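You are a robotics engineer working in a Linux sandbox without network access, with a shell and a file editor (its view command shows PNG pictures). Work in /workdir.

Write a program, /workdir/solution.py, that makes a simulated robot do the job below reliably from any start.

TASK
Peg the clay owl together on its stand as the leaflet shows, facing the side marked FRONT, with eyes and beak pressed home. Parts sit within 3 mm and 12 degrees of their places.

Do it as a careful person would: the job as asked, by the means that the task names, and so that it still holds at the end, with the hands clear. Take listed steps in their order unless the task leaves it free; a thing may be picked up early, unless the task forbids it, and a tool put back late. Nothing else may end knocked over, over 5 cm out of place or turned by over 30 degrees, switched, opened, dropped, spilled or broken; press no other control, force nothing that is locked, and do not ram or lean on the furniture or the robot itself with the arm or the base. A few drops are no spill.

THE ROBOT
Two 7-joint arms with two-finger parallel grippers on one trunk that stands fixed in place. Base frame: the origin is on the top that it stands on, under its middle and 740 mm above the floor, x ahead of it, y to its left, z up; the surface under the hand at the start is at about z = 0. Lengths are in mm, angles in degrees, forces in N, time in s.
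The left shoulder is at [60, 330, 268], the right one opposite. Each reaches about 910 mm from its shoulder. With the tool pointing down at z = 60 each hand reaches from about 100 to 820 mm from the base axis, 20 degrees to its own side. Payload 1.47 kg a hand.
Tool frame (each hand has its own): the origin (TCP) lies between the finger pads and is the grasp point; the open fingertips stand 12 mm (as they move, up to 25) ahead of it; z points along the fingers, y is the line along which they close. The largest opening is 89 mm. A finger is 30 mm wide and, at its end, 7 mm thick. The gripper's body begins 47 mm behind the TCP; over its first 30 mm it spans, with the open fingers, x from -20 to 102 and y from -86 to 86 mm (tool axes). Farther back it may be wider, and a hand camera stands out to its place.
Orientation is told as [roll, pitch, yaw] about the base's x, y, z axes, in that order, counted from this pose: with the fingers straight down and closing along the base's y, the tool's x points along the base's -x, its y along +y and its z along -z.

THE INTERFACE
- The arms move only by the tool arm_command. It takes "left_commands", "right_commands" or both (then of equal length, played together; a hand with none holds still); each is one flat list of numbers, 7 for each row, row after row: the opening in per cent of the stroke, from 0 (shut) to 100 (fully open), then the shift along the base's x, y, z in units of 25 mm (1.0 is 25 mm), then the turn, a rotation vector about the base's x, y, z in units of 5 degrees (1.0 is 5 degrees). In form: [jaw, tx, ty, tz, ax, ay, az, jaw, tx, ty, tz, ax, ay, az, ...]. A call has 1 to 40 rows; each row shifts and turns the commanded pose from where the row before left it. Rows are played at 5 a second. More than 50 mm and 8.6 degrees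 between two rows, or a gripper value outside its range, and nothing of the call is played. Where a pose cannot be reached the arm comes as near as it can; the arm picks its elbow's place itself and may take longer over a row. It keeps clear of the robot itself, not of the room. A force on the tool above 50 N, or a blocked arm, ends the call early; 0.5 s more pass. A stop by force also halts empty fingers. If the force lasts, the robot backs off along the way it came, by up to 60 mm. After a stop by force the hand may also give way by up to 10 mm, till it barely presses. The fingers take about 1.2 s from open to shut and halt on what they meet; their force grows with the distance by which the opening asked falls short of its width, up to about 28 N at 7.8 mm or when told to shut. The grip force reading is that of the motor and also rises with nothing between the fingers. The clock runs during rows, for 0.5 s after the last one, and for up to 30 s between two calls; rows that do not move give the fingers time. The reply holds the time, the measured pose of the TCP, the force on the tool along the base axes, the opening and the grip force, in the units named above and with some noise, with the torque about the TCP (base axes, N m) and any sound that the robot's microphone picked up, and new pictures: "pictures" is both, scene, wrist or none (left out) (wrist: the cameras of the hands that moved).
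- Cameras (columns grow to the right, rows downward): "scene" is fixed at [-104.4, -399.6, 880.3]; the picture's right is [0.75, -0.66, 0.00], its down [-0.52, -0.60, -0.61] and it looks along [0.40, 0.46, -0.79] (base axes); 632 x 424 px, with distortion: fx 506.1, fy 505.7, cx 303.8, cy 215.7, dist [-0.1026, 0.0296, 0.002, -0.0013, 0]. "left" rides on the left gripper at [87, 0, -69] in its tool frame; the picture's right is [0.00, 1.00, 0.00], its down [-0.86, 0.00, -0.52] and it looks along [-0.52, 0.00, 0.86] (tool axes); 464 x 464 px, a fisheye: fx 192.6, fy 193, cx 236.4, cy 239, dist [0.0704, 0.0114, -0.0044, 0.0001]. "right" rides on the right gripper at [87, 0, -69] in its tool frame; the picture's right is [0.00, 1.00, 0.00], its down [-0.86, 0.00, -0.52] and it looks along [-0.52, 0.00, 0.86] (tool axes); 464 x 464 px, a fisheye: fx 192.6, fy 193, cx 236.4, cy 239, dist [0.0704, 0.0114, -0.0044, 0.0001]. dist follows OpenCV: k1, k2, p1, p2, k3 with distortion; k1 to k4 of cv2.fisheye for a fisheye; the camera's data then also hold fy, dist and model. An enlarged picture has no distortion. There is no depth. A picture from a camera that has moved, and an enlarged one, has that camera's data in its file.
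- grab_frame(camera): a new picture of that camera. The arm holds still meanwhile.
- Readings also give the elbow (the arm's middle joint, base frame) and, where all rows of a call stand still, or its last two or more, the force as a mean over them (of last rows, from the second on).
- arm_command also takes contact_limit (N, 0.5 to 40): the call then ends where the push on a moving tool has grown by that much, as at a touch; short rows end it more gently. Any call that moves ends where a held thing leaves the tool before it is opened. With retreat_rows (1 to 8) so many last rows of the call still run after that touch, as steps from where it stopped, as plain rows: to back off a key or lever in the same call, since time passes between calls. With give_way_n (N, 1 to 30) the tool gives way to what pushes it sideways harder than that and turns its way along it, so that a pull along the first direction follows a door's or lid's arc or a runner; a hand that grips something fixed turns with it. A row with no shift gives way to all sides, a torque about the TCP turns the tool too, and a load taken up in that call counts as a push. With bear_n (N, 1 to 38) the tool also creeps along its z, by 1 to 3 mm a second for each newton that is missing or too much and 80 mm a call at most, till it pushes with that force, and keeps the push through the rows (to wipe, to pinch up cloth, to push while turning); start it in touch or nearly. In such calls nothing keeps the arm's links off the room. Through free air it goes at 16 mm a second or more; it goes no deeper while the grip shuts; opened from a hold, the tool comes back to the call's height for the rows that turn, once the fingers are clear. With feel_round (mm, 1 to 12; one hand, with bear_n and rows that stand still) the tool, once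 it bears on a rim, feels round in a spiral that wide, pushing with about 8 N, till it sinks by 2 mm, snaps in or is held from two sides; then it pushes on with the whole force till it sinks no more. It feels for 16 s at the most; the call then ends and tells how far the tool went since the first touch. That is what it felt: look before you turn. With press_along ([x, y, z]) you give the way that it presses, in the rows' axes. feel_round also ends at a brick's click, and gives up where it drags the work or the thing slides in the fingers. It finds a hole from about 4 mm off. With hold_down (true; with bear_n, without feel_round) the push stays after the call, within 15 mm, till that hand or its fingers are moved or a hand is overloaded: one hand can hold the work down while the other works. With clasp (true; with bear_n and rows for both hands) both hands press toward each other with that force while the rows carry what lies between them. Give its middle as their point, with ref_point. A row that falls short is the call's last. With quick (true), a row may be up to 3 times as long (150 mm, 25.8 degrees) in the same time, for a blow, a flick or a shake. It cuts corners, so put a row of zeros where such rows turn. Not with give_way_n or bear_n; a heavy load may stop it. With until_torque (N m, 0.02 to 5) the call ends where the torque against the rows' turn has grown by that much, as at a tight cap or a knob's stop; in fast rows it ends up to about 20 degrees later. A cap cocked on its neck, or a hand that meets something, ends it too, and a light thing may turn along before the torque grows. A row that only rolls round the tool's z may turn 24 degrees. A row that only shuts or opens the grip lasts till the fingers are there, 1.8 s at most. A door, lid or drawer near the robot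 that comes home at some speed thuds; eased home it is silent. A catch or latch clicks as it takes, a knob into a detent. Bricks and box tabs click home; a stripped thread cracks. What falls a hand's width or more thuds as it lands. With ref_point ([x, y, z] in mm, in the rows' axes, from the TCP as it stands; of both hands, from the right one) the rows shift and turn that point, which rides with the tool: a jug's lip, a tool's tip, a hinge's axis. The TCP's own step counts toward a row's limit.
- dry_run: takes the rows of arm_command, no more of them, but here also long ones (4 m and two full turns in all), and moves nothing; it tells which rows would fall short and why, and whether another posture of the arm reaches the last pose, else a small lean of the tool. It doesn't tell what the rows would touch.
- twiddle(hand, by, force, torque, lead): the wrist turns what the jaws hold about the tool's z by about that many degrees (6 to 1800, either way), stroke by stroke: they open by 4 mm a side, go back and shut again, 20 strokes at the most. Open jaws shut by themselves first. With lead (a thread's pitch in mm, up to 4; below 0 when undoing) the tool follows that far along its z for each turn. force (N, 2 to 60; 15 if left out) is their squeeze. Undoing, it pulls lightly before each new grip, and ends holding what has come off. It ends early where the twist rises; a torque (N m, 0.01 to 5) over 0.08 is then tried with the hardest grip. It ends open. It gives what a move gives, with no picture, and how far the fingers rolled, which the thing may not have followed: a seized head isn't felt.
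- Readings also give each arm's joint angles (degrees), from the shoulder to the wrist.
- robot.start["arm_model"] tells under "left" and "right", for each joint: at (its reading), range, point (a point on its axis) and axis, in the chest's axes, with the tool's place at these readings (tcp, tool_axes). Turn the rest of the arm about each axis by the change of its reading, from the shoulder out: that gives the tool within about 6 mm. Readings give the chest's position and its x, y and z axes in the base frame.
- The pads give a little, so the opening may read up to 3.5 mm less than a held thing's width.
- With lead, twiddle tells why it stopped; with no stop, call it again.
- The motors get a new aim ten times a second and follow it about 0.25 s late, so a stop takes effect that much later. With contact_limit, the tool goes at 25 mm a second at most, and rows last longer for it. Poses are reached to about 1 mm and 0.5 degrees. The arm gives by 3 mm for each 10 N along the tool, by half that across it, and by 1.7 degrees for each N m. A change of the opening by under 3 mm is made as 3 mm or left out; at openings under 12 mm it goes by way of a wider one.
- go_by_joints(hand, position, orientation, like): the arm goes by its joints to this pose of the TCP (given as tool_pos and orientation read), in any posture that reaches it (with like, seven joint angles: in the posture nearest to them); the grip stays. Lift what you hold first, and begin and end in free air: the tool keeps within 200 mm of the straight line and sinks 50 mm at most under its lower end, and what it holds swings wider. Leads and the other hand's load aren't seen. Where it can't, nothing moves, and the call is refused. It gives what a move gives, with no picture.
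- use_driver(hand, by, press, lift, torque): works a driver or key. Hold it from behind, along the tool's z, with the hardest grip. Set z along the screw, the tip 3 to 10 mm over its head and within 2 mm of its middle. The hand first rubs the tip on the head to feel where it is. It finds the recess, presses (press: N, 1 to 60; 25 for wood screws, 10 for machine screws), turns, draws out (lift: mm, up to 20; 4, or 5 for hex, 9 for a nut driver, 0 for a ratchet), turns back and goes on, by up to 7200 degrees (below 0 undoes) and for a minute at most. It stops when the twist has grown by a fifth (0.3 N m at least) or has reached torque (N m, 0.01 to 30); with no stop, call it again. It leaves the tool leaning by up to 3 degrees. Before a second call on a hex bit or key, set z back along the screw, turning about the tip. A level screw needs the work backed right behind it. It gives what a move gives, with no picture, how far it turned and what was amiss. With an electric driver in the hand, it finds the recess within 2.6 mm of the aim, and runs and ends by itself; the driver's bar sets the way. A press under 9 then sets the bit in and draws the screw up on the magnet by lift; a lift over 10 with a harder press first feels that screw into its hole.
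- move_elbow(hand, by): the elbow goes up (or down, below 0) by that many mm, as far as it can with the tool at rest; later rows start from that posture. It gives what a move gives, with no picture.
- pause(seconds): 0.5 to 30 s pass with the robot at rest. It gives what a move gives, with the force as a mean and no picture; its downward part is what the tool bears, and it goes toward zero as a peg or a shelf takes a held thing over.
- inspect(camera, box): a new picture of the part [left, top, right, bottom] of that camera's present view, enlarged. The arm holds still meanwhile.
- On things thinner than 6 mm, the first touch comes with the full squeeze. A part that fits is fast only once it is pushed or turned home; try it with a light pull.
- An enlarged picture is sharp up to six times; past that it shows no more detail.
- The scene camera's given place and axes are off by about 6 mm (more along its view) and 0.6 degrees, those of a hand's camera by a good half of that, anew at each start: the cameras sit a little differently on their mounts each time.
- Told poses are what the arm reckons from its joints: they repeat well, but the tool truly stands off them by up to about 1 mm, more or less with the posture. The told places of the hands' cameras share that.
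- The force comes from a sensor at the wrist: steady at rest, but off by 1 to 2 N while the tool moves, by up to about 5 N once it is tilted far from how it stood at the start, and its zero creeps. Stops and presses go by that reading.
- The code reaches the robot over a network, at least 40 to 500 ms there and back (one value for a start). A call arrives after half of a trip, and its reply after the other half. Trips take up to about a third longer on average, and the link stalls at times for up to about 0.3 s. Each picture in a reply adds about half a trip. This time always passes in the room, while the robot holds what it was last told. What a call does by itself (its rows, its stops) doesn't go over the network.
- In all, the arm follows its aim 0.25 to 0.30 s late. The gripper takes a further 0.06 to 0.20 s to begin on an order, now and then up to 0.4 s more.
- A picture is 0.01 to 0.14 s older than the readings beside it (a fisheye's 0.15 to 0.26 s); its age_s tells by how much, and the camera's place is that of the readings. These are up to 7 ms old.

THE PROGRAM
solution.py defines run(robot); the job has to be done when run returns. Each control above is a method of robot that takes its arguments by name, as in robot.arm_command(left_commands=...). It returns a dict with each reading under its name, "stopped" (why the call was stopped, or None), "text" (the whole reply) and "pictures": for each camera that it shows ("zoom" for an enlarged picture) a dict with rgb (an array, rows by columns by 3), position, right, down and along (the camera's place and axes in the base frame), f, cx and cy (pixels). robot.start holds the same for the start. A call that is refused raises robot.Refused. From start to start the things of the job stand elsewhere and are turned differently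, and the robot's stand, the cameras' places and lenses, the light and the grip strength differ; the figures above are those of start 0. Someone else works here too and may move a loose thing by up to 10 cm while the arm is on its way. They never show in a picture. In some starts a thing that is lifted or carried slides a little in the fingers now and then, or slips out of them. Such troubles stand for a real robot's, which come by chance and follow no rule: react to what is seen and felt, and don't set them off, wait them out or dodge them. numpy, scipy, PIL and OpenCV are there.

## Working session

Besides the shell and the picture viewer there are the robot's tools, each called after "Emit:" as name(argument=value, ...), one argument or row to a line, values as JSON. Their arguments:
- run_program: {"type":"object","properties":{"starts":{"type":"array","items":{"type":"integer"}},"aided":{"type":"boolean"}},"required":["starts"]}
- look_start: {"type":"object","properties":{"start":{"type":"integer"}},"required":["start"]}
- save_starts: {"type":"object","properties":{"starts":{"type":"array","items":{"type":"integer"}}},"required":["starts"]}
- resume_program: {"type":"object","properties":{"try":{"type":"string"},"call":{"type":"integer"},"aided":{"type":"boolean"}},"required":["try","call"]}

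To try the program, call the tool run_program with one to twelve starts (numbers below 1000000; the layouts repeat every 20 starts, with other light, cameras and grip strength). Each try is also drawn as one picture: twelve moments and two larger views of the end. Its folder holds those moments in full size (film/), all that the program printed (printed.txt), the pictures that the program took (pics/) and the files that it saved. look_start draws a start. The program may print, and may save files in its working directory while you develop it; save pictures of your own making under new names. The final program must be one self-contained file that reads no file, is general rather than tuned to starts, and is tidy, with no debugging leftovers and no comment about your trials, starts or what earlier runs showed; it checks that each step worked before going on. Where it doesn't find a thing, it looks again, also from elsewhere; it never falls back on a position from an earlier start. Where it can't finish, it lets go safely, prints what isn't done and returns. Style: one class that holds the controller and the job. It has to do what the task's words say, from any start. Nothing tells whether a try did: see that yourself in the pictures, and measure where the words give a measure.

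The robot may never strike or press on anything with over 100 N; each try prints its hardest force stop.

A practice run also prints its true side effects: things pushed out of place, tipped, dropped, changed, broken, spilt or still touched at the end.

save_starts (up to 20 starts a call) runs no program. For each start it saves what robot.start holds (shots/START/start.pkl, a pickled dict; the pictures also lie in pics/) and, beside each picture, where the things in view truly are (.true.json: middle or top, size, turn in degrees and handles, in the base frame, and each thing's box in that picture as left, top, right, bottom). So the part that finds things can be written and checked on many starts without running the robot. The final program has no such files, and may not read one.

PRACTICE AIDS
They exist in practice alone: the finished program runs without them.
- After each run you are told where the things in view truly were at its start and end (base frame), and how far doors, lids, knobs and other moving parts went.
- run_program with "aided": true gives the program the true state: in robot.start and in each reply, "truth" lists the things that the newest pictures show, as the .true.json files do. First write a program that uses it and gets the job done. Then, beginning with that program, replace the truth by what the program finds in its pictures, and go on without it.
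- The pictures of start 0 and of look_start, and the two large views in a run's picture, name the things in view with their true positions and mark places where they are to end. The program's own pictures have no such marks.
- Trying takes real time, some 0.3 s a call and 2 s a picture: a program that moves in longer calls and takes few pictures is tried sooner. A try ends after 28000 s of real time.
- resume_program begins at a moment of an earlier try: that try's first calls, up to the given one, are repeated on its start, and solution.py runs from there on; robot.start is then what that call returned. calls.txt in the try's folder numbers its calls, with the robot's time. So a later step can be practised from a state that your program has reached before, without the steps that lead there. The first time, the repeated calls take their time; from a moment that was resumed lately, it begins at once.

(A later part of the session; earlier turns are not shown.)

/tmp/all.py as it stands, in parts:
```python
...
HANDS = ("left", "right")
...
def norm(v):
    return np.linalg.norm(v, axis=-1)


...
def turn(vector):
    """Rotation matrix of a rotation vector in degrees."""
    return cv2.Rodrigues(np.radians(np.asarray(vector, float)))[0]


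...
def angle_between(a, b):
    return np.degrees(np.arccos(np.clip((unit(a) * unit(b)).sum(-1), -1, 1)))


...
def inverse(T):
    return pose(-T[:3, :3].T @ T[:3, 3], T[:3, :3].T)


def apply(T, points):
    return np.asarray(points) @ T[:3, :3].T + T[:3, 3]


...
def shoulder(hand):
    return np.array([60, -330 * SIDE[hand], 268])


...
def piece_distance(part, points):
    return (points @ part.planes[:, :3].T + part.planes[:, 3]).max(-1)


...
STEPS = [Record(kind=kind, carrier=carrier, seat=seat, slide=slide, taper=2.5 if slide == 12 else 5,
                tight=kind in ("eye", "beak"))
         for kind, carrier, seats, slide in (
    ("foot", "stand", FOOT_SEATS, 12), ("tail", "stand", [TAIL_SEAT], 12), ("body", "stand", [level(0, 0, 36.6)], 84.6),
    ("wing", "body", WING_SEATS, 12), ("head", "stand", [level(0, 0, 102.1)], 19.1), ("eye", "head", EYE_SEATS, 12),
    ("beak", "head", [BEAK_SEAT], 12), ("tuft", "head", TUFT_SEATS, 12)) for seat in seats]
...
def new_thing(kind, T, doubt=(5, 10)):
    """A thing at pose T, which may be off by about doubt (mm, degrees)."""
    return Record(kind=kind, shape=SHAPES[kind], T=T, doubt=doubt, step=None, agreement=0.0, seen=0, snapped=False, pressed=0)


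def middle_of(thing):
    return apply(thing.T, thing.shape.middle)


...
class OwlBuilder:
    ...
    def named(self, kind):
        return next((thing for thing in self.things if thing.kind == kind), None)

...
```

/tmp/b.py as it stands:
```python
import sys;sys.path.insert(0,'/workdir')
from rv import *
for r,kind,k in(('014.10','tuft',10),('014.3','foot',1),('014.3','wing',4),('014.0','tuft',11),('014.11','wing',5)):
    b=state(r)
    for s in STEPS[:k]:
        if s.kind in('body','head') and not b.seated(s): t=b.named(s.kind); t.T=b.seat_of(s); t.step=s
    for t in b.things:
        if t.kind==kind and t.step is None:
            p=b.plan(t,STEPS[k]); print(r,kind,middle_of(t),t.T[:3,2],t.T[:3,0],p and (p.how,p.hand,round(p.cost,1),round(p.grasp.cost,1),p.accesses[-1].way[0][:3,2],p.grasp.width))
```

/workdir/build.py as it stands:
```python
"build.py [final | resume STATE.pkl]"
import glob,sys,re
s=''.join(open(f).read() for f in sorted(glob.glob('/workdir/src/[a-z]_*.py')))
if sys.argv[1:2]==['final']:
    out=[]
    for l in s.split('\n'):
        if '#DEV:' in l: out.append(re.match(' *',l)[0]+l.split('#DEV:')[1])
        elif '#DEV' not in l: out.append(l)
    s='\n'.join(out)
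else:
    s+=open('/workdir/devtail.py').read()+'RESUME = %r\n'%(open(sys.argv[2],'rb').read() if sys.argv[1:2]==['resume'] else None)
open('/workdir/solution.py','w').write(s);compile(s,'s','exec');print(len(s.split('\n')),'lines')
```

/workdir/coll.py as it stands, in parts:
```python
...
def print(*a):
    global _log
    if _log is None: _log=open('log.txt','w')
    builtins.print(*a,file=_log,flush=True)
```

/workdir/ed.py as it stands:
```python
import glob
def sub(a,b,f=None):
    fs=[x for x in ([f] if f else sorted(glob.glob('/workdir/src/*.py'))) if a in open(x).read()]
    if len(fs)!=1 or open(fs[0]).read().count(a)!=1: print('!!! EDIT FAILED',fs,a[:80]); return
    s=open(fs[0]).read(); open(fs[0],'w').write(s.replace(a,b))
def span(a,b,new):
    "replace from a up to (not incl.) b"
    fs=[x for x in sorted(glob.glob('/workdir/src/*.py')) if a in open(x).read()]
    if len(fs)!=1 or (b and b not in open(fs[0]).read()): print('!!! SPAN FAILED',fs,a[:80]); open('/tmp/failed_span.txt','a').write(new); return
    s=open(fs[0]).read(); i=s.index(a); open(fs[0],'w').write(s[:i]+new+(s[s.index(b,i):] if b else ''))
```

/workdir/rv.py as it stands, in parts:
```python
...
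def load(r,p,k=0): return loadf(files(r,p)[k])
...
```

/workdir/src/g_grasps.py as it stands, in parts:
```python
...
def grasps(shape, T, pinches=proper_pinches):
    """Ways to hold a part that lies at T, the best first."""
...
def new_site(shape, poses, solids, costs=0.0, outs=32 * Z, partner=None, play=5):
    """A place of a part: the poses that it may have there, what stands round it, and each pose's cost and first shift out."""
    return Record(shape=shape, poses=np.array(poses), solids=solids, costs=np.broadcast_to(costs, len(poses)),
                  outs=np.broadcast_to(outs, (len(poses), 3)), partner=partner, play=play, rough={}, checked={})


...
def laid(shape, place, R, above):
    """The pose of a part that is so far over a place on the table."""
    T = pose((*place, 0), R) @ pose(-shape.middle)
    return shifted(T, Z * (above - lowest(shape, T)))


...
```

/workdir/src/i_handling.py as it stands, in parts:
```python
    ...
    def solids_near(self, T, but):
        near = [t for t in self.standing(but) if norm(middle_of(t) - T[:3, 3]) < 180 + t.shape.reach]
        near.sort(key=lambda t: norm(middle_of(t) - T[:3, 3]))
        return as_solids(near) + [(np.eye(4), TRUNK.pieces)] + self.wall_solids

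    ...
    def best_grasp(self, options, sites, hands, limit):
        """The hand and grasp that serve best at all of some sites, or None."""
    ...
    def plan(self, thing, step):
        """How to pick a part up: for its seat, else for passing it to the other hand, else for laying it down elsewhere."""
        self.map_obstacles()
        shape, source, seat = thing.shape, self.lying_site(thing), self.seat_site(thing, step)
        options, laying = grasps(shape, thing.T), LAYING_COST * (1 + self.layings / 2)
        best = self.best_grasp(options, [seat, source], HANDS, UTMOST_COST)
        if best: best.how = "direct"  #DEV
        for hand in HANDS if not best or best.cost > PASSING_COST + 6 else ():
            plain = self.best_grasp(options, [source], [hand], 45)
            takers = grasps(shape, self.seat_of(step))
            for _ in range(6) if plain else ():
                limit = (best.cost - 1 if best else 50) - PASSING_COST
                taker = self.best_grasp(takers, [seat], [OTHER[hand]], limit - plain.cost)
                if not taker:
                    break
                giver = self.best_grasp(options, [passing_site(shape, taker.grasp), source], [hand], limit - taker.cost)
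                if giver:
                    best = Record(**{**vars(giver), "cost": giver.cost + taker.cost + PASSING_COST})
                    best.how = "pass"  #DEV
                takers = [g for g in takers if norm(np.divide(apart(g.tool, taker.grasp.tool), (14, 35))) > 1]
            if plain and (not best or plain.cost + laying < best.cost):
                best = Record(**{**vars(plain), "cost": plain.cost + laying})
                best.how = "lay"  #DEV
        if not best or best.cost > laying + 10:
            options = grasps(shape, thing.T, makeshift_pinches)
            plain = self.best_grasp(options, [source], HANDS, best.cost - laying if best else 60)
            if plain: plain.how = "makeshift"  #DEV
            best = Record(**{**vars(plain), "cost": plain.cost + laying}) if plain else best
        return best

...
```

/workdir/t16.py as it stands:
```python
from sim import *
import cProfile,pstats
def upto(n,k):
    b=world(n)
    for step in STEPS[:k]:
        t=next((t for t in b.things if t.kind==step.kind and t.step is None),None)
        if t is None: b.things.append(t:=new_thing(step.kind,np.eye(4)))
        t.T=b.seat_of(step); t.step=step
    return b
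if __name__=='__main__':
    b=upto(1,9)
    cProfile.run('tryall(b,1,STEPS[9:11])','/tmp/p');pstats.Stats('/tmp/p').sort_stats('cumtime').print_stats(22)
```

```bash
cd /workdir && cat > /tmp/e.py <<'EOF'
from ed import *
sub('''            options = grasps(shape, thing.T, makeshift_pinches)
            plain = self.best_grasp(options, [source], HANDS, best.cost - laying if best else 60)''','''            options = sorted(options + grasps(shape, thing.T, makeshift_pinches), key=lambda g: g.bound)
            narrow = new_site(shape, source.poses, source.solids, 4, play=3)
            plain = self.best_grasp(options, [narrow], HANDS, best.cost - laying if best else 45)''')
EOF
PYTHONPATH=. python3 /tmp/e.py; python3 /tmp/b.py; python3 - <<'EOF'
import json,numpy as np
P=[]
for n in range(20):
    T={}
    for c in('scene','left','right'):
        for t in json.load(open(f'shots/{n}/pics/000_{c}.true.json'))['things']: T[t['name'],tuple(t['centre'])]=t
    st=np.array([t for t in T.values() if 'tall' in t['name']][0]['centre'][:2])-[63,200]
    P+=[[*t['centre'][:2],*(t['centre'][:2]-st)] for t in T.values() if 'block' not in t['name'] and 'leaf' not in t['name']]
print(np.percentile(P,[0,2,10,50,90,98,100],axis=0).round().T)
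EOF
cat > t21.py <<'EOF'
"coverage: parts at random places"
from t16 import *
def case(seed):
    rng=np.random.default_rng(seed); n=int(rng.integers(20)); k=int(rng.integers(12)); b=upto(n,k); step=STEPS[k]
    t=next((t for t in b.things if t.kind==step.kind and t.step is None),None)
    if t is None: b.things.append(t:=new_thing(step.kind,np.eye(4)))
    st=b.named('stand').T[:2,3]; near=seed%2
    while 1:
        p=rng.uniform((60,st[1]-450),(st[0]+160,st[1]+300))
        t.T=laid(t.shape,p,turn(Z*rng.uniform(0,360))@turn(X*(t.shape.rests[0] if rng.random()<.6 else rng.choice(t.shape.rests[:3]))),0)
        g=min(piece_distance(q,apply(inverse(T)@t.T,t.shape.hull)).min() for T,ps in b.solids_near(t.T,t) for q in ps)
        if 0<g<(12 if near else 999) and min(norm(p-shoulder(h)[:2]) for h in HANDS)>100: return b,t,step,g
if __name__=='__main__':
  for seed in range(*map(int,sys.argv[1:])):
    b,t,step,g=case(seed); t0=time.time(); p=b.plan(t,step)
    print(seed,t.kind,middle_of(t).round(),round(angle_between(t.T[:3,2],Z)),'gap %.0f'%g,*((p.how,round(p.cost),round(p.grasp.cost)) if p else ('NONE',)),'%.0fs'%(time.time()-t0),flush=True)
EOF
(timeout 450 python3 t21.py 0 200 2 > /tmp/s1.txt 2>&1 & timeout 450 python3 t21.py 1 200 2 > /tmp/s2.txt 2>&1; wait); for f in /tmp/s1.txt /tmp/s2.txt; do wc -l $f; grep -c direct $f; grep -c pass $f; grep -v -E "direct|pass" $f; done
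```

```text
014.10 tuft [  62.49 -149.02    6.05] [ 0.08  0.99 -0.1 ] [-0.98  0.06 -0.21] ('pass', 'left', 20.7, 6.4, array([ 0.1 , -0.1 , -0.99]), 8)
014.10 tuft [292.26  87.46   8.36] [-0.9  -0.04 -0.43] [ 0.04 -1.    0.01] ('makeshift', 'right', 39.2, 13.2, array([ 0.58,  0.01, -0.81]), 8)
014.3 foot [ 297.9  -137.18   11.92] [ 0.41  0.11 -0.9 ] [-0.15  0.99  0.06] ('makeshift', 'left', 35.6, 10.6, array([-0.  , -0.03, -1.  ]), 30)
014.3 wing [252.76 235.57   6.2 ] [ 0.9  -0.11  0.41] [-0.12 -0.99 -0.01] ('direct', 'right', 2.9, 1.6, array([-0.26,  0.04, -0.96]), 35)
014.3 wing [219.89  25.19   6.61] [-0.03 -0.9   0.43] [-0.97 -0.07 -0.22] ('makeshift', 'left', 45.7, 18.4, array([-0.03,  0.  , -1.  ]), 57)
014.0 tuft [ 179.85 -305.72    6.18] [ 0.09 -0.99 -0.08] [-1.   -0.09  0.02] ('lay', 'left', 35.5, 6.7, array([ 0.07, -0.9 , -0.42]), 8)
014.11 wing [ 91.94 214.62   6.18] [-0.89 -0.18  0.41] [-0.2   0.98 -0.  ] ('makeshift', 'left', 38.5, 11.0, array([-0.84,  0.05, -0.54]), 36)
[[  54.   89.  160.  282.  457.  501.  584.]
 [-458. -433. -325.  -62.  240.  389.  497.]
 [-280. -238. -182.  -52.  110.  147.  224.]
 [-447. -422. -356.  -96.  206.  324.  397.]]
100 /tmp/s1.txt
40
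38
14 beak [208.  77.   7.] 92 gap 15 lay 22 3 8s
32 foot [  75. -225.   12.] 168 gap 23 NONE 4s
42 beak [262. 194.   7.] 92 gap 89 lay 22 3 9s
46 tuft [95. 22.  6.] 95 gap 30 lay 26 7 4s
50 beak [443.  11.   7.] 92 gap 1 makeshift 37 13 2s
76 beak [187. -29.   7.] 92 gap 31 lay 22 3 6s
106 tuft [ 117. -206.    6.] 95 gap 63 lay 31 7 7s
120 tuft [  86. -212.    6.] 95 gap 45 makeshift 41 15 3s
122 beak [ 123. -117.    7.] 92 gap 28 lay 22 3 7s
124 beak [343. 327.   8.] 119 gap 20 lay 23 3 11s
126 foot [ 493. -350.    9.] 39 gap 46 lay 19 0 3s
144 beak [  87. -175.    7.] 92 gap 78 lay 24 3 7s
146 beak [100. 143.   7.] 92 gap 29 lay 22 3 11s
150 foot [442. 138.   9.] 39 gap 20 lay 19 0 4s
152 tail [ 180. -363.    6.] 92 gap 34 makeshift 40 13 2s
156 foot [ 95. 216.   9.] 39 gap 38 lay 25 3 3s
158 tuft [ 513. -140.    6.] 95 gap 3 lay 26 5 8s
162 foot [156.  34.   9.] 39 gap 29 lay 19 0 4s
164 foot [456. -49.   9.] 39 gap 3 makeshift 42 18 2s
170 beak [501. 244.   7.] 92 gap 27 lay 22 3 8s
178 beak [  79. -448.    7.] 92 gap 45 makeshift 52 21 3s
198 beak [ 438. -334.    8.] 119 gap 125 lay 21 2 6s
100 /tmp/s2.txt
52
18
3 foot [399. 217.   9.] 39 gap 9 lay 19 0 4s
5 beak [491.  17.   7.] 92 gap 7 lay 25 3 8s
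11 foot [ 175. -397.    9.] 39 gap 3 makeshift 48 20 3s
13 tuft [368. 208.   6.] 95 gap 2 NONE 2s
17 tuft [218. -29.   6.] 95 gap 0 makeshift 41 16 2s
21 beak [453. 124.   7.] 92 gap 2 lay 22 3 10s
25 foot [444. -94.   9.] 39 gap 9 lay 19 0 4s
51 tuft [286. -85.   6.] 95 gap 5 lay 24 3 9s
55 beak [ 404. -265.    7.] 92 gap 10 lay 23 3 7s
75 tail [484.  91.   6.] 92 gap 6 lay 23 3 9s
77 beak [ 274. -329.    7.] 92 gap 5 lay 23 3 10s
79 tuft [381.  60.   6.] 95 gap 2 lay 24 3 29s
83 body [161. 316.  33.] 0 gap 9 NONE 8s
85 foot [155. 148.   9.] 39 gap 2 makeshift 42 18 2s
113 foot [463. 219.   9.] 39 gap 5 lay 19 0 3s
117 tuft [ 498. -281.    6.] 95 gap 6 lay 25 3 7s
119 tuft [197. -59.   6.] 95 gap 2 lay 28 7 9s
127 foot [300. 270.   9.] 39 gap 8 lay 25 2 3s
137 tuft [510. 157.   6.] 95 gap 11 makeshift 35 11 1s
145 eye [397.  -2.  11.] 90 gap 2 makeshift 36 12 3s
153 tuft [ 497. -111.    6.] 95 gap 10 lay 27 5 9s
159 beak [ 161. -186.    7.] 92 gap 4 lay 23 3 6s
163 beak [73. 26.  7.] 92 gap 11 lay 26 6 9s
167 foot [ 397. -103.    9.] 39 gap 6 lay 31 8 8s
173 foot [486. 173.   9.] 39 gap 11 lay 20 0 4s
175 head [461.   1.  28.] 90 gap 2 makeshift 34 10 5s
179 tuft [ 451. -175.    6.] 95 gap 5 makeshift 35 11 2s
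181 beak [453. 118.   7.] 92 gap 3 lay 23 3 8s
191 tuft [ 294. -135.    6.] 95 gap 2 makeshift 36 11 2s
195 foot [178. 328.   9.] 39 gap 3 NONE 2s
```

```bash
cd /workdir && python3 build.py && wc -l solution.py src/*.py && ls runs
```

```text
2346 lines
  2345 solution.py
   149 src/a_geometry.py
   198 src/b_arm.py
   136 src/c_solids.py
    88 src/d_shapes.py
   224 src/e_vision.py
   223 src/f_finding.py
   175 src/g_grasps.py
   530 src/h_builder.py
   553 src/i_handling.py
  4621 total
002_start0
003_start0
004_start0
005_start1
006_start1
007_start1
008_start1
009_start1
010_start1
011_start1
012_start1
013_start1
014_start0
014_start10
014_start11
014_start2
014_start3
014_start5
015_start2
```

Emit:
run_program(
  starts=[0,2,3,10,11,4],
  aided=true,
)

```text
start 0: the program ran to its end; ended at 1309 s after 614 calls; force stops 0; side effects: none; picture: runs/016_start0/film.png
truly, at the start (base frame, mm): owl body middle [307.0, 199.0, 33.0], turned 78.0 degrees; owl head middle [203.0, 206.0, 20.0], turned -68.0 degrees; ear tuft middle [467.0, -16.0, 6.0], turned -44.0 degrees; owl foot middle [471.0, 174.0, 8.0], turned -81.0 degrees; owl wing middle [513.0, 382.0, 6.0], turned -160.0 degrees; ear tuft middle [180.0, -306.0, 6.0], turned 5.0 degrees; owl foot middle [297.0, -208.0, 8.0], turned 119.0 degrees; owl wing middle [160.0, 75.0, 6.0], turned 119.0 degrees; owl tail middle [249.0, -97.0, 6.0], turned 86.0 degrees; owl eye middle [365.0, -234.0, 21.0], turned -83.0 degrees; owl eye middle [371.0, -283.0, 21.0], turned -83.0 degrees; owl beak middle [411.0, -228.0, 26.0], turned -83.0 degrees; tall peg block middle [423.0, 250.0, 27.0], turned -90.0 degrees; owl leaflet middle [625.0, 82.0, 133.0], turned -90.0 degrees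; low peg block middle [384.0, -206.0, 11.0], turned -83.0 degrees
truly, at the end (base frame, mm): owl body middle [360.0, 50.0, 69.0], turned -90.0 degrees; owl head middle [363.0, 50.0, 122.0], turned -91.0 degrees; ear tuft middle [361.0, 63.0, 146.0], turned 89.0 degrees; owl foot middle [323.0, 33.0, 37.0], turned -70.0 degrees; owl wing middle [360.0, 73.0, 73.0], turned 90.0 degrees; ear tuft middle [360.0, 36.0, 146.0], turned 90.0 degrees; owl foot middle [323.0, 67.0, 37.0], turned -110.0 degrees; owl wing middle [360.0, 26.0, 73.0], turned -90.0 degrees; owl tail middle [394.0, 50.0, 46.0], turned 90.0 degrees; owl eye middle [342.0, 38.0, 126.0], turned -91.0 degrees; owl eye middle [342.0, 62.0, 126.0], turned 89.0 degrees; owl beak middle [338.0, 50.0, 111.0], turned 89.0 degrees; low peg block middle [383.0, -206.0, 11.0], turned -83.0 degrees
The owl is pegged together.

start 2: the program ran to its end; ended at 2179 s after 1066 calls; force stops 0; side effects: none; picture: runs/016_start2/film.png
truly, at the start (base frame, mm): owl body middle [160.0, -42.0, 33.0], turned 89.0 degrees; owl head middle [228.0, 141.0, 20.0], turned -60.0 degrees; ear tuft middle [320.0, 119.0, 6.0], turned 128.0 degrees; owl foot middle [310.0, -163.0, 8.0], turned 69.0 degrees; owl wing middle [324.0, 30.0, 20.0], turned 66.0 degrees; ear tuft middle [434.0, -445.0, 6.0], turned 93.0 degrees; owl foot middle [210.0, -88.0, 8.0], turned -125.0 degrees; owl wing middle [395.0, -275.0, 6.0], turned 153.0 degrees; owl tail middle [428.0, -255.0, 6.0], turned -3.0 degrees; owl eye middle [205.0, -335.0, 21.0], turned -77.0 degrees; owl eye middle [207.0, -458.0, 7.0], turned -108.0 degrees; owl beak middle [251.0, -325.0, 26.0], turned -77.0 degrees; owl leaflet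 middle [612.0, -83.0, 133.0], turned -89.0 degrees; tall peg block middle [423.0, 150.0, 27.0], turned -90.0 degrees; low peg block middle [221.0, -306.0, 11.0], turned -77.0 degrees
truly, at the end (base frame, mm): owl body middle [360.0, -50.0, 69.0], turned -90.0 degrees; owl head middle [363.0, -50.0, 122.0], turned -89.0 degrees; ear tuft middle [361.0, -63.0, 146.0], turned 91.0 degrees; owl foot middle [323.0, -33.0, 37.0], turned -110.0 degrees; owl wing middle [360.0, -74.0, 73.0], turned -91.0 degrees; ear tuft middle [360.0, -37.0, 146.0], turned 91.0 degrees; owl foot middle [322.0, -67.0, 37.0], turned -70.0 degrees; owl wing middle [360.0, -26.0, 73.0], turned 90.0 degrees; owl tail middle [394.0, -50.0, 46.0], turned -89.0 degrees; owl eye middle [342.0, -38.0, 126.0], turned -89.0 degrees; owl eye middle [342.0, -62.0, 126.0], turned -89.0 degrees; owl beak middle [338.0, -50.0, 111.0], turned -89.0 degrees; low peg block middle [221.0, -306.0, 11.0], turned -77.0 degrees; tall peg block middle [423.0, 150.0, 27.0], turned -90.0 degrees; folded yellow shirt middle [278.0, 815.0, 31.0], turned -89.0 degrees; folded yellow shirt middle [270.0, 807.0, 10.0], turned -91.0 degrees
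The owl is pegged together.

start 3: the program ran to its end; ended at 1888 s after 788 calls; force stops 4, the hardest at 58 N; side effects: none; picture: runs/016_start3/film.png
truly, at the start (base frame, mm): owl body middle [463.0, 293.0, 33.0], turned -52.0 degrees; owl head middle [167.0, 144.0, 20.0], turned -115.0 degrees; ear tuft middle [167.0, -116.0, 6.0], turned 11.0 degrees; owl foot middle [367.0, -126.0, 8.0], turned -113.0 degrees; owl wing middle [220.0, 25.0, 7.0], turned 119.0 degrees; ear tuft middle [194.0, -60.0, 6.0], turned -24.0 degrees; owl foot middle [457.0, -309.0, 8.0], turned 87.0 degrees; owl wing middle [252.0, 235.0, 6.0], turned 174.0 degrees; owl tail middle [327.0, -409.0, 6.0], turned -99.0 degrees; owl eye middle [268.0, -275.0, 21.0], turned -90.0 degrees; owl eye middle [143.0, -424.0, 11.0], turned 48.0 degrees; owl beak middle [315.0, -275.0, 26.0], turned -90.0 degrees; owl leaflet middle [536.0, -35.0, 133.0], turned -86.0 degrees; low peg block middle [290.0, -250.0, 11.0], turned -90.0 degrees; tall peg block middle [373.0, 200.0, 27.0], turned -90.0 degrees
truly, at the end (base frame, mm): owl body middle [310.0, 0.0, 69.0], turned -90.0 degrees; owl head middle [313.0, 0.0, 122.0], turned -90.0 degrees; ear tuft middle [310.0, -14.0, 146.0], turned -91.0 degrees; owl foot middle [273.0, 17.0, 37.0], turned -110.0 degrees; owl wing middle [310.0, -24.0, 73.0], turned -91.0 degrees; ear tuft middle [311.0, 13.0, 146.0], turned 90.0 degrees; owl foot middle [272.0, -17.0, 37.0], turned -70.0 degrees; owl wing middle [311.0, 23.0, 73.0], turned 90.0 degrees; owl tail middle [344.0, 0.0, 46.0], turned -91.0 degrees; owl eye middle [292.0, 12.0, 126.0], turned -90.0 degrees; owl eye middle [292.0, -12.0, 126.0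], turned 90.0 degrees; owl beak middle [288.0, 0.0, 111.0], turned -90.0 degrees; low peg block middle [290.0, -249.0, 11.0], turned -90.0 degrees; tall peg block middle [373.0, 200.0, 27.0], turned -90.0 degrees
The owl is pegged together.

start 10: the program ran to its end; ended at 1765 s after 786 calls; force stops 0; side effects: none; picture: runs/016_start10/film.png
truly, at the start (base frame, mm): owl body middle [106.0, -15.0, 33.0], turned 35.0 degrees; owl head middle [269.0, 302.0, 20.0], turned -103.0 degrees; ear tuft middle [293.0, 88.0, 8.0], turned -88.0 degrees; owl foot middle [408.0, -68.0, 12.0], turned 104.0 degrees; owl wing middle [399.0, 91.0, 8.0], turned 71.0 degrees; ear tuft middle [63.0, -148.0, 6.0], turned 175.0 degrees; owl foot middle [428.0, 0.0, 8.0], turned 152.0 degrees; owl wing middle [181.0, 216.0, 6.0], turned 155.0 degrees; owl tail middle [190.0, -130.0, 6.0], turned 46.0 degrees; owl eye middle [306.0, -245.0, 21.0], turned -78.0 degrees; owl eye middle [241.0, -403.0, 11.0], turned 177.0 degrees; owl beak middle [352.0, -236.0, 26.0], turned -78.0 degrees; owl leaflet middle [569.0, -34.0, 133.0], turned -94.0 degrees; low peg block middle [323.0, -216.0, 11.0], turned -78.0 degrees; tall peg block middle [373.0, 200.0, 27.0], turned -90.0 degrees
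truly, at the end (base frame, mm): owl body middle [310.0, 0.0, 69.0], turned -90.0 degrees; owl head middle [313.0, 0.0, 122.0], turned -88.0 degrees; ear tuft middle [311.0, -14.0, 146.0], turned 93.0 degrees; owl foot middle [273.0, 17.0, 37.0], turned -110.0 degrees; owl wing middle [310.0, -23.0, 73.0], turned -92.0 degrees; ear tuft middle [310.0, 14.0, 146.0], turned -88.0 degrees; owl foot middle [273.0, -17.0, 37.0], turned -69.0 degrees; owl wing middle [310.0, 24.0, 73.0], turned 90.0 degrees; owl tail middle [344.0, 0.0, 46.0], turned 89.0 degrees; owl eye middle [292.0, -12.0, 126.0], turned -88.0 degrees; owl eye middle [291.0, 11.0, 126.0], turned 92.0 degrees; owl beak middle [288.0, -1.0, 111.0], turned -88.0 degrees; low peg block middle [322.0, -217.0, 11.0], turned -78.0 degrees; tall peg block middle [373.0, 200.0, 27.0], turned -90.0 degrees; owl leaflet middle [569.0, -34.0, 133.0], turned -94.0 degrees
The owl is pegged together.

start 11: the program ran to its end; ended at 2225 s after 885 calls; force stops 0; side effects: none; picture: runs/016_start11/film.png
truly, at the start (base frame, mm): owl body middle [322.0, 345.0, 33.0], turned -175.0 degrees; owl head middle [197.0, 283.0, 20.0], turned -91.0 degrees; ear tuft middle [279.0, -381.0, 6.0], turned -71.0 degrees; owl foot middle [495.0, -300.0, 8.0], turned 67.0 degrees; owl wing middle [419.0, 46.0, 14.0], turned 120.0 degrees; ear tuft middle [139.0, -36.0, 6.0], turned 33.0 degrees; owl foot middle [382.0, -260.0, 8.0], turned 56.0 degrees; owl wing middle [92.0, 214.0, 6.0], turned 11.0 degrees; owl tail middle [156.0, 53.0, 6.0], turned -30.0 degrees; owl eye middle [213.0, -231.0, 21.0], turned -97.0 degrees; owl eye middle [207.0, -280.0, 21.0], turned -97.0 degrees; owl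 beak middle [260.0, -236.0, 26.0], turned -97.0 degrees; low peg block middle [238.0, -209.0, 11.0], turned -97.0 degrees; owl leaflet middle [574.0, 74.0, 133.0], turned -93.0 degrees; tall peg block middle [373.0, 200.0, 27.0], turned -90.0 degrees
truly, at the end (base frame, mm): owl body middle [310.0, 0.0, 69.0], turned -91.0 degrees; owl head middle [313.0, 0.0, 122.0], turned -91.0 degrees; ear tuft middle [310.0, -14.0, 146.0], turned -91.0 degrees; owl foot middle [273.0, -17.0, 37.0], turned -70.0 degrees; owl wing middle [310.0, 24.0, 73.0], turned 89.0 degrees; ear tuft middle [310.0, 14.0, 146.0], turned 89.0 degrees; owl foot middle [273.0, 17.0, 37.0], turned -110.0 degrees; owl wing middle [309.0, -24.0, 73.0], turned -93.0 degrees; owl tail middle [344.0, 0.0, 46.0], turned 90.0 degrees; owl eye middle [292.0, -11.0, 126.0], turned 89.0 degrees; owl eye middle [292.0, 12.0, 126.0], turned 89.0 degrees; owl beak middle [288.0, 1.0, 111.0], turned -91.0 degrees; tall peg block middle [373.0, 200.0, 27.0], turned -90.0 degrees; owl leaflet middle [574.0, 74.0, 133.0], turned -93.0 degrees
The owl is pegged together.

start 4: the program ran to its end; ended at 1535 s after 759 calls; force stops 0; side effects: none; picture: runs/016_start4/film.png
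truly, at the start (base frame, mm): owl body middle [144.0, 64.0, 33.0], turned 68.0 degrees; owl head middle [191.0, 328.0, 20.0], turned -91.0 degrees; ear tuft middle [389.0, -216.0, 6.0], turned -167.0 degrees; owl foot middle [415.0, -268.0, 8.0], turned 86.0 degrees; owl wing middle [501.0, 123.0, 8.0], turned -155.0 degrees; ear tuft middle [411.0, -68.0, 6.0], turned 163.0 degrees; owl foot middle [252.0, -36.0, 8.0], turned -67.0 degrees; owl wing middle [247.0, 72.0, 6.0], turned 38.0 degrees; owl tail middle [505.0, -369.0, 6.0], turned -63.0 degrees; owl eye middle [233.0, -197.0, 21.0], turned -109.0 degrees; owl eye middle [376.0, -306.0, 11.0], turned -102.0 degrees; owl beak middle [277.0, -212.0, 26.0], turned -109.0 degrees; owl leaflet middle [629.0, 50.0, 133.0], turned -90.0 degrees; tall peg block middle [423.0, 250.0, 27.0], turned -90.0 degrees; low peg block middle [261.0, -180.0, 11.0], turned -109.0 degrees
truly, at the end (base frame, mm): owl body middle [360.0, 50.0, 69.0], turned -86.0 degrees; owl head middle [363.0, 50.0, 122.0], turned -88.0 degrees; ear tuft middle [361.0, 36.0, 146.0], turned 92.0 degrees; owl foot middle [322.0, 33.0, 37.0], turned -70.0 degrees; owl wing middle [362.0, 26.0, 73.0], turned -86.0 degrees; ear tuft middle [360.0, 63.0, 146.0], turned -88.0 degrees; owl foot middle [323.0, 67.0, 37.0], turned -109.0 degrees; owl wing middle [359.0, 73.0, 73.0], turned 94.0 degrees; owl tail middle [394.0, 50.0, 46.0], turned -90.0 degrees; owl eye middle [342.0, 37.0, 126.0], turned 92.0 degrees; owl eye middle [341.0, 61.0, 126.0], turned 92.0 degrees; owl beak middle [338.0, 49.0, 111.0], turned 92.0 degrees; tall peg block middle [423.0, 250.0, 27.0], turned -90.0 degrees; low peg block middle [262.0, -180.0, 11.0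], turned -109.0 degrees
The owl is pegged together.
```

```bash
cd /workdir && for s in 0 2 3 4 10 11; do echo "== $s"; wc -l runs/016_start$s/log.txt; cat runs/016_start$s/printed.txt | tail -3; grep -n -E "forget|no route|DRY|stopped|NOSTAGE|fingers" runs/016_start$s/log.txt | cut -c1-170 | head -24; done
```

```text
== 0
256 runs/016_start0/log.txt
The owl is pegged together.
2:  46 c22 fingers 0.48947368421052634 [360.    49.96  -0.31]
4:  58 c30 forget leaflet
23: 167 c98 forget body
36: 221 c127 no route right 206 30
41: 245 c138 STOP stopped in row 7 (left hand): the force on the tool changed by as much as was asked; the c
55: 305 c168 forget foot
66: 366 c205 no route left 18 1
97: 488 c278 STOP stopped in row 5 (right hand): the force on the tool changed by as much as was asked; the 
156: 728 c414 STOP stopped in row 9 (left hand): the force on the tool changed by as much as was asked; the c
173: 795 c450 STOP stopped in row 11 (right hand): the force on the tool changed by as much as was asked; the
190: 858 c485 STOP stopped in row 13 (right hand): the force on the tool changed by as much as was asked; the
== 2
446 runs/016_start2/log.txt
The owl is pegged together.
2:  54 c22 fingers 0.4903047091412744 [360.16 -50.14  -0.52]
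4:  67 c30 forget leaflet
24: 187 c101 no route right 177 47
42: 281 c151 no route right 179 13
46: 303 c157 STOP stopped in row 6 (left hand): the force on the tool changed by as much as was asked; the c
49: 309 c161 STOP stopped in row 6 (left hand): the force on the tool changed by as much as was asked; the c
52: 315 c165 STOP stopped in row 6 (left hand): the force on the tool changed by as much as was asked; the c
55: 320 c169 STOP stopped in row 5 (left hand): the force on the tool changed by as much as was asked; the c
58: 325 c173 STOP stopped in row 5 (left hand): the force on the tool changed by as much as was asked; the c
61: 330 c177 STOP stopped in row 5 (left hand): the force on the tool changed by as much as was asked; the c
64: 335 c181 STOP stopped in row 4 (left hand): the force on the tool changed by as much as was asked; the c
80: 385 c216 forget foot
91: 433 c248 no route right 159 22
92: 436 c248 no route right 152 212
95: 444 c251 STOP stopped in row 5 (left hand): the force on the tool changed by as much as was asked; the c
98: 448 c255 STOP stopped in row 3 (left hand): the force on the tool changed by as much as was asked; the c
101: 452 c259 STOP stopped in row 3 (left hand): the force on the tool changed by as much as was asked; the c
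104: 457 c263 STOP stopped in row 4 (left hand): the force on the tool changed by as much as was asked; the c
107: 461 c267 STOP stopped in row 3 (left hand): the force on the tool changed by as much as was asked; the c
110: 465 c271 STOP stopped in row 4 (left hand): the force on the tool changed by as much as was asked; the c
113: 470 c275 STOP stopped in row 4 (left hand): the force on the tool changed by as much as was asked; the c
116: 474 c279 STOP stopped in row 4 (left hand): the force on the tool changed by as much as was asked; the c
119: 478 c283 STOP stopped in row 4 (left hand): the force on the tool changed by as much as was asked; the c
122: 482 c287 STOP stopped in row 4 (left hand): the force on the tool changed by as much as was asked; the c
== 3
355 runs/016_start3/log.txt
The owl is pegged together.
2:  53 c24 fingers 0.4971428571428572 [309.29  -1.14  -0.82]
4:  67 c33 forget leaflet
25: 191 c96 no route right 66 10
43: 252 c126 no route right 13 4
58: 324 c155 forget foot
69: 395 c186 forget foot
78: 446 c216 no route left 224 6
81: 463 c222 no route left 200 6
82: 466 c222 no route left 213 214
85: 473 c225 STOP stopped in row 3 (right hand): the force on the tool changed by as much as was asked; the 
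88: 478 c229 STOP stopped in row 3 (right hand): the force on the tool changed by as much as was asked; the 
91: 483 c233 STOP stopped in row 4 (right hand): the force on the tool changed by as much as was asked; the 
94: 488 c237 STOP stopped in row 3 (right hand): the force on the tool changed by as much as was asked; the 
97: 493 c241 STOP stopped in row 3 (right hand): the force on the tool changed by as much as was asked; the 
100: 496 c244 STOP stopped in row 1 (right hand): the force on the tool passed its limit at 56 N (the reading
101: 497 c245 STOP stopped in row 1 (right hand): the force on the tool changed by as much as was asked; the 
104: 503 c249 STOP stopped in row 5 (right hand): the force on the tool changed by as much as was asked; the 
106: 504 c250 STOP stopped in row 5 (right hand): the force on the tool passed its limit at 58 N (the reading
108: 508 c253 STOP stopped in row 5 (right hand): the force on the tool changed by as much as was asked; the 
111: 511 c256 STOP stopped in row 1 (right hand): the force on the tool passed its limit at 50 N (the reading
112: 512 c257 STOP stopped in row 3 (right hand): the force on the tool changed by as much as was asked; the 
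114: 513 c258 STOP stopped in row 4 (right hand): the force on the tool passed its limit at 50 N (the reading
116: 516 c261 STOP stopped in row 6 (right hand): the force on the tool changed by as much as was asked; the 
119: 520 c265 STOP stopped in row 5 (right hand): the force on the tool changed by as much as was asked; the 
== 4
342 runs/016_start4/log.txt
The owl is pegged together.
2:  44 c22 fingers 0.4864864864864865 [360.43  49.71  -0.2 ]
4:  54 c30 forget leaflet
45: 265 c154 no route right 201 21
46: 269 c154 no route right 150 271
49: 278 c157 STOP stopped in row 6 (left hand): the force on the tool changed by as much as was asked; the c
52: 283 c161 STOP stopped in row 4 (left hand): the force on the tool changed by as much as was asked; the c
55: 289 c165 STOP stopped in row 5 (left hand): the force on the tool changed by as much as was asked; the c
58: 294 c169 STOP stopped in row 6 (left hand): the force on the tool changed by as much as was asked; the c
61: 300 c173 STOP stopped in row 6 (left hand): the force on the tool changed by as much as was asked; the c
64: 306 c177 STOP stopped in row 5 (left hand): the force on the tool changed by as much as was asked; the c
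67: 311 c181 STOP stopped in row 4 (left hand): the force on the tool changed by as much as was asked; the c
70: 315 c185 STOP stopped in row 5 (left hand): the force on the tool changed by as much as was asked; the c
73: 321 c189 STOP stopped in row 6 (left hand): the force on the tool changed by as much as was asked; the c
76: 326 c193 STOP stopped in row 7 (left hand): the force on the tool changed by as much as was asked; the c
79: 331 c197 STOP stopped in row 6 (left hand): the force on the tool changed by as much as was asked; the c
87: 350 c213 forget foot
101: 417 c252 STOP stopped in row 6 (right hand): the force on the tool changed by as much as was asked; the 
104: 421 c256 STOP stopped in row 3 (right hand): the force on the tool changed by as much as was asked; the 
121: 490 c295 forget foot
132: 548 c330 no route right 137 13
168: 717 c419 STOP stopped in row 5 (left hand): the force on the tool changed by as much as was asked; the c
202: 852 c496 STOP stopped in row 5 (left hand): the force on the tool changed by as much as was asked; the c
205: 857 c500 STOP stopped in row 5 (left hand): the force on the tool changed by as much as was asked; the c
208: 864 c504 STOP stopped in row 8 (left hand): the force on the tool changed by as much as was asked; the c
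== 10
333 runs/016_start10/log.txt
The owl is pegged together.
2:  52 c23 fingers 0.49738219895287966 [309.79  -1.1   -0.51]
4:  62 c31 forget leaflet
51: 346 c175 forget foot
64: 413 c217 STOP stopped in row 5 (left hand): the force on the tool changed by as much as was asked; the c
67: 418 c221 STOP stopped in row 4 (left hand): the force on the tool changed by as much as was asked; the c
70: 423 c225 STOP stopped in row 3 (left hand): the force on the tool changed by as much as was asked; the c
73: 428 c229 STOP stopped in row 5 (left hand): the force on the tool changed by as much as was asked; the c
76: 433 c233 STOP stopped in row 5 (left hand): the force on the tool changed by as much as was asked; the c
79: 438 c237 STOP stopped in row 3 (left hand): the force on the tool changed by as much as was asked; the c
82: 442 c241 STOP stopped in row 3 (left hand): the force on the tool changed by as much as was asked; the c
85: 446 c245 STOP stopped in row 3 (left hand): the force on the tool changed by as much as was asked; the c
88: 451 c249 STOP stopped in row 3 (left hand): the force on the tool changed by as much as was asked; the c
91: 455 c253 STOP stopped in row 4 (left hand): the force on the tool changed by as much as was asked; the c
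94: 459 c257 STOP stopped in row 3 (left hand): the force on the tool changed by as much as was asked; the c
97: 464 c261 STOP stopped in row 4 (left hand): the force on the tool changed by as much as was asked; the c
105: 500 c286 forget foot
117: 563 c323 no route left 179 224
120: 569 c326 STOP stopped in row 4 (right hand): the force on the tool changed by as much as was asked; the 
123: 573 c330 STOP stopped in row 5 (right hand): the force on the tool changed by as much as was asked; the 
154: 715 c406 STOP stopped in row 5 (left hand): the force on the tool changed by as much as was asked; the c
180: 856 c469 forget wing
205: 980 c539 no route left 204 68
222:1063 c580 STOP stopped in row 9 (left hand): the force on the tool changed by as much as was asked; the c
225:1067 c581 STOP stopped in row 10 (left hand): the force on the tool changed by as much as was asked; the 
== 11
383 runs/016_start11/log.txt
The owl is pegged together.
2:  45 c22 fingers 0.4917127071823205 [310.08   0.1   -0.26]
4:  57 c30 forget leaflet
34: 210 c106 no route right 220 6
35: 216 c107 no route right 197 6
57: 322 c159 forget foot
66: 372 c187 no route left 188 10
69: 391 c192 no route left 205 12
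72: 409 c197 STOP stopped in row 3 (right hand): the force on the tool changed by as much as was asked; the 
75: 415 c201 STOP stopped in row 3 (right hand): the force on the tool changed by as much as was asked; the 
78: 421 c205 STOP stopped in row 4 (right hand): the force on the tool changed by as much as was asked; the 
81: 426 c209 STOP stopped in row 3 (right hand): the force on the tool changed by as much as was asked; the 
84: 432 c213 STOP stopped in row 4 (right hand): the force on the tool changed by as much as was asked; the 
87: 437 c217 STOP stopped in row 3 (right hand): the force on the tool changed by as much as was asked; the 
90: 443 c221 STOP stopped in row 4 (right hand): the force on the tool changed by as much as was asked; the 
93: 448 c225 STOP stopped in row 4 (right hand): the force on the tool changed by as much as was asked; the 
96: 454 c229 STOP stopped in row 4 (right hand): the force on the tool changed by as much as was asked; the 
99: 460 c233 STOP stopped in row 4 (right hand): the force on the tool changed by as much as was asked; the 
102: 466 c237 STOP stopped in row 4 (right hand): the force on the tool changed by as much as was asked; the 
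105: 471 c241 STOP stopped in row 4 (right hand): the force on the tool changed by as much as was asked; the 
109: 489 c251 no route left 210 11
114: 529 c267 forget foot
127: 628 c311 forget foot
140: 712 c352 no route left 185 4
143: 735 c359 STOP stopped in row 5 (right hand): the force on the tool changed by as much as was asked; the 
```

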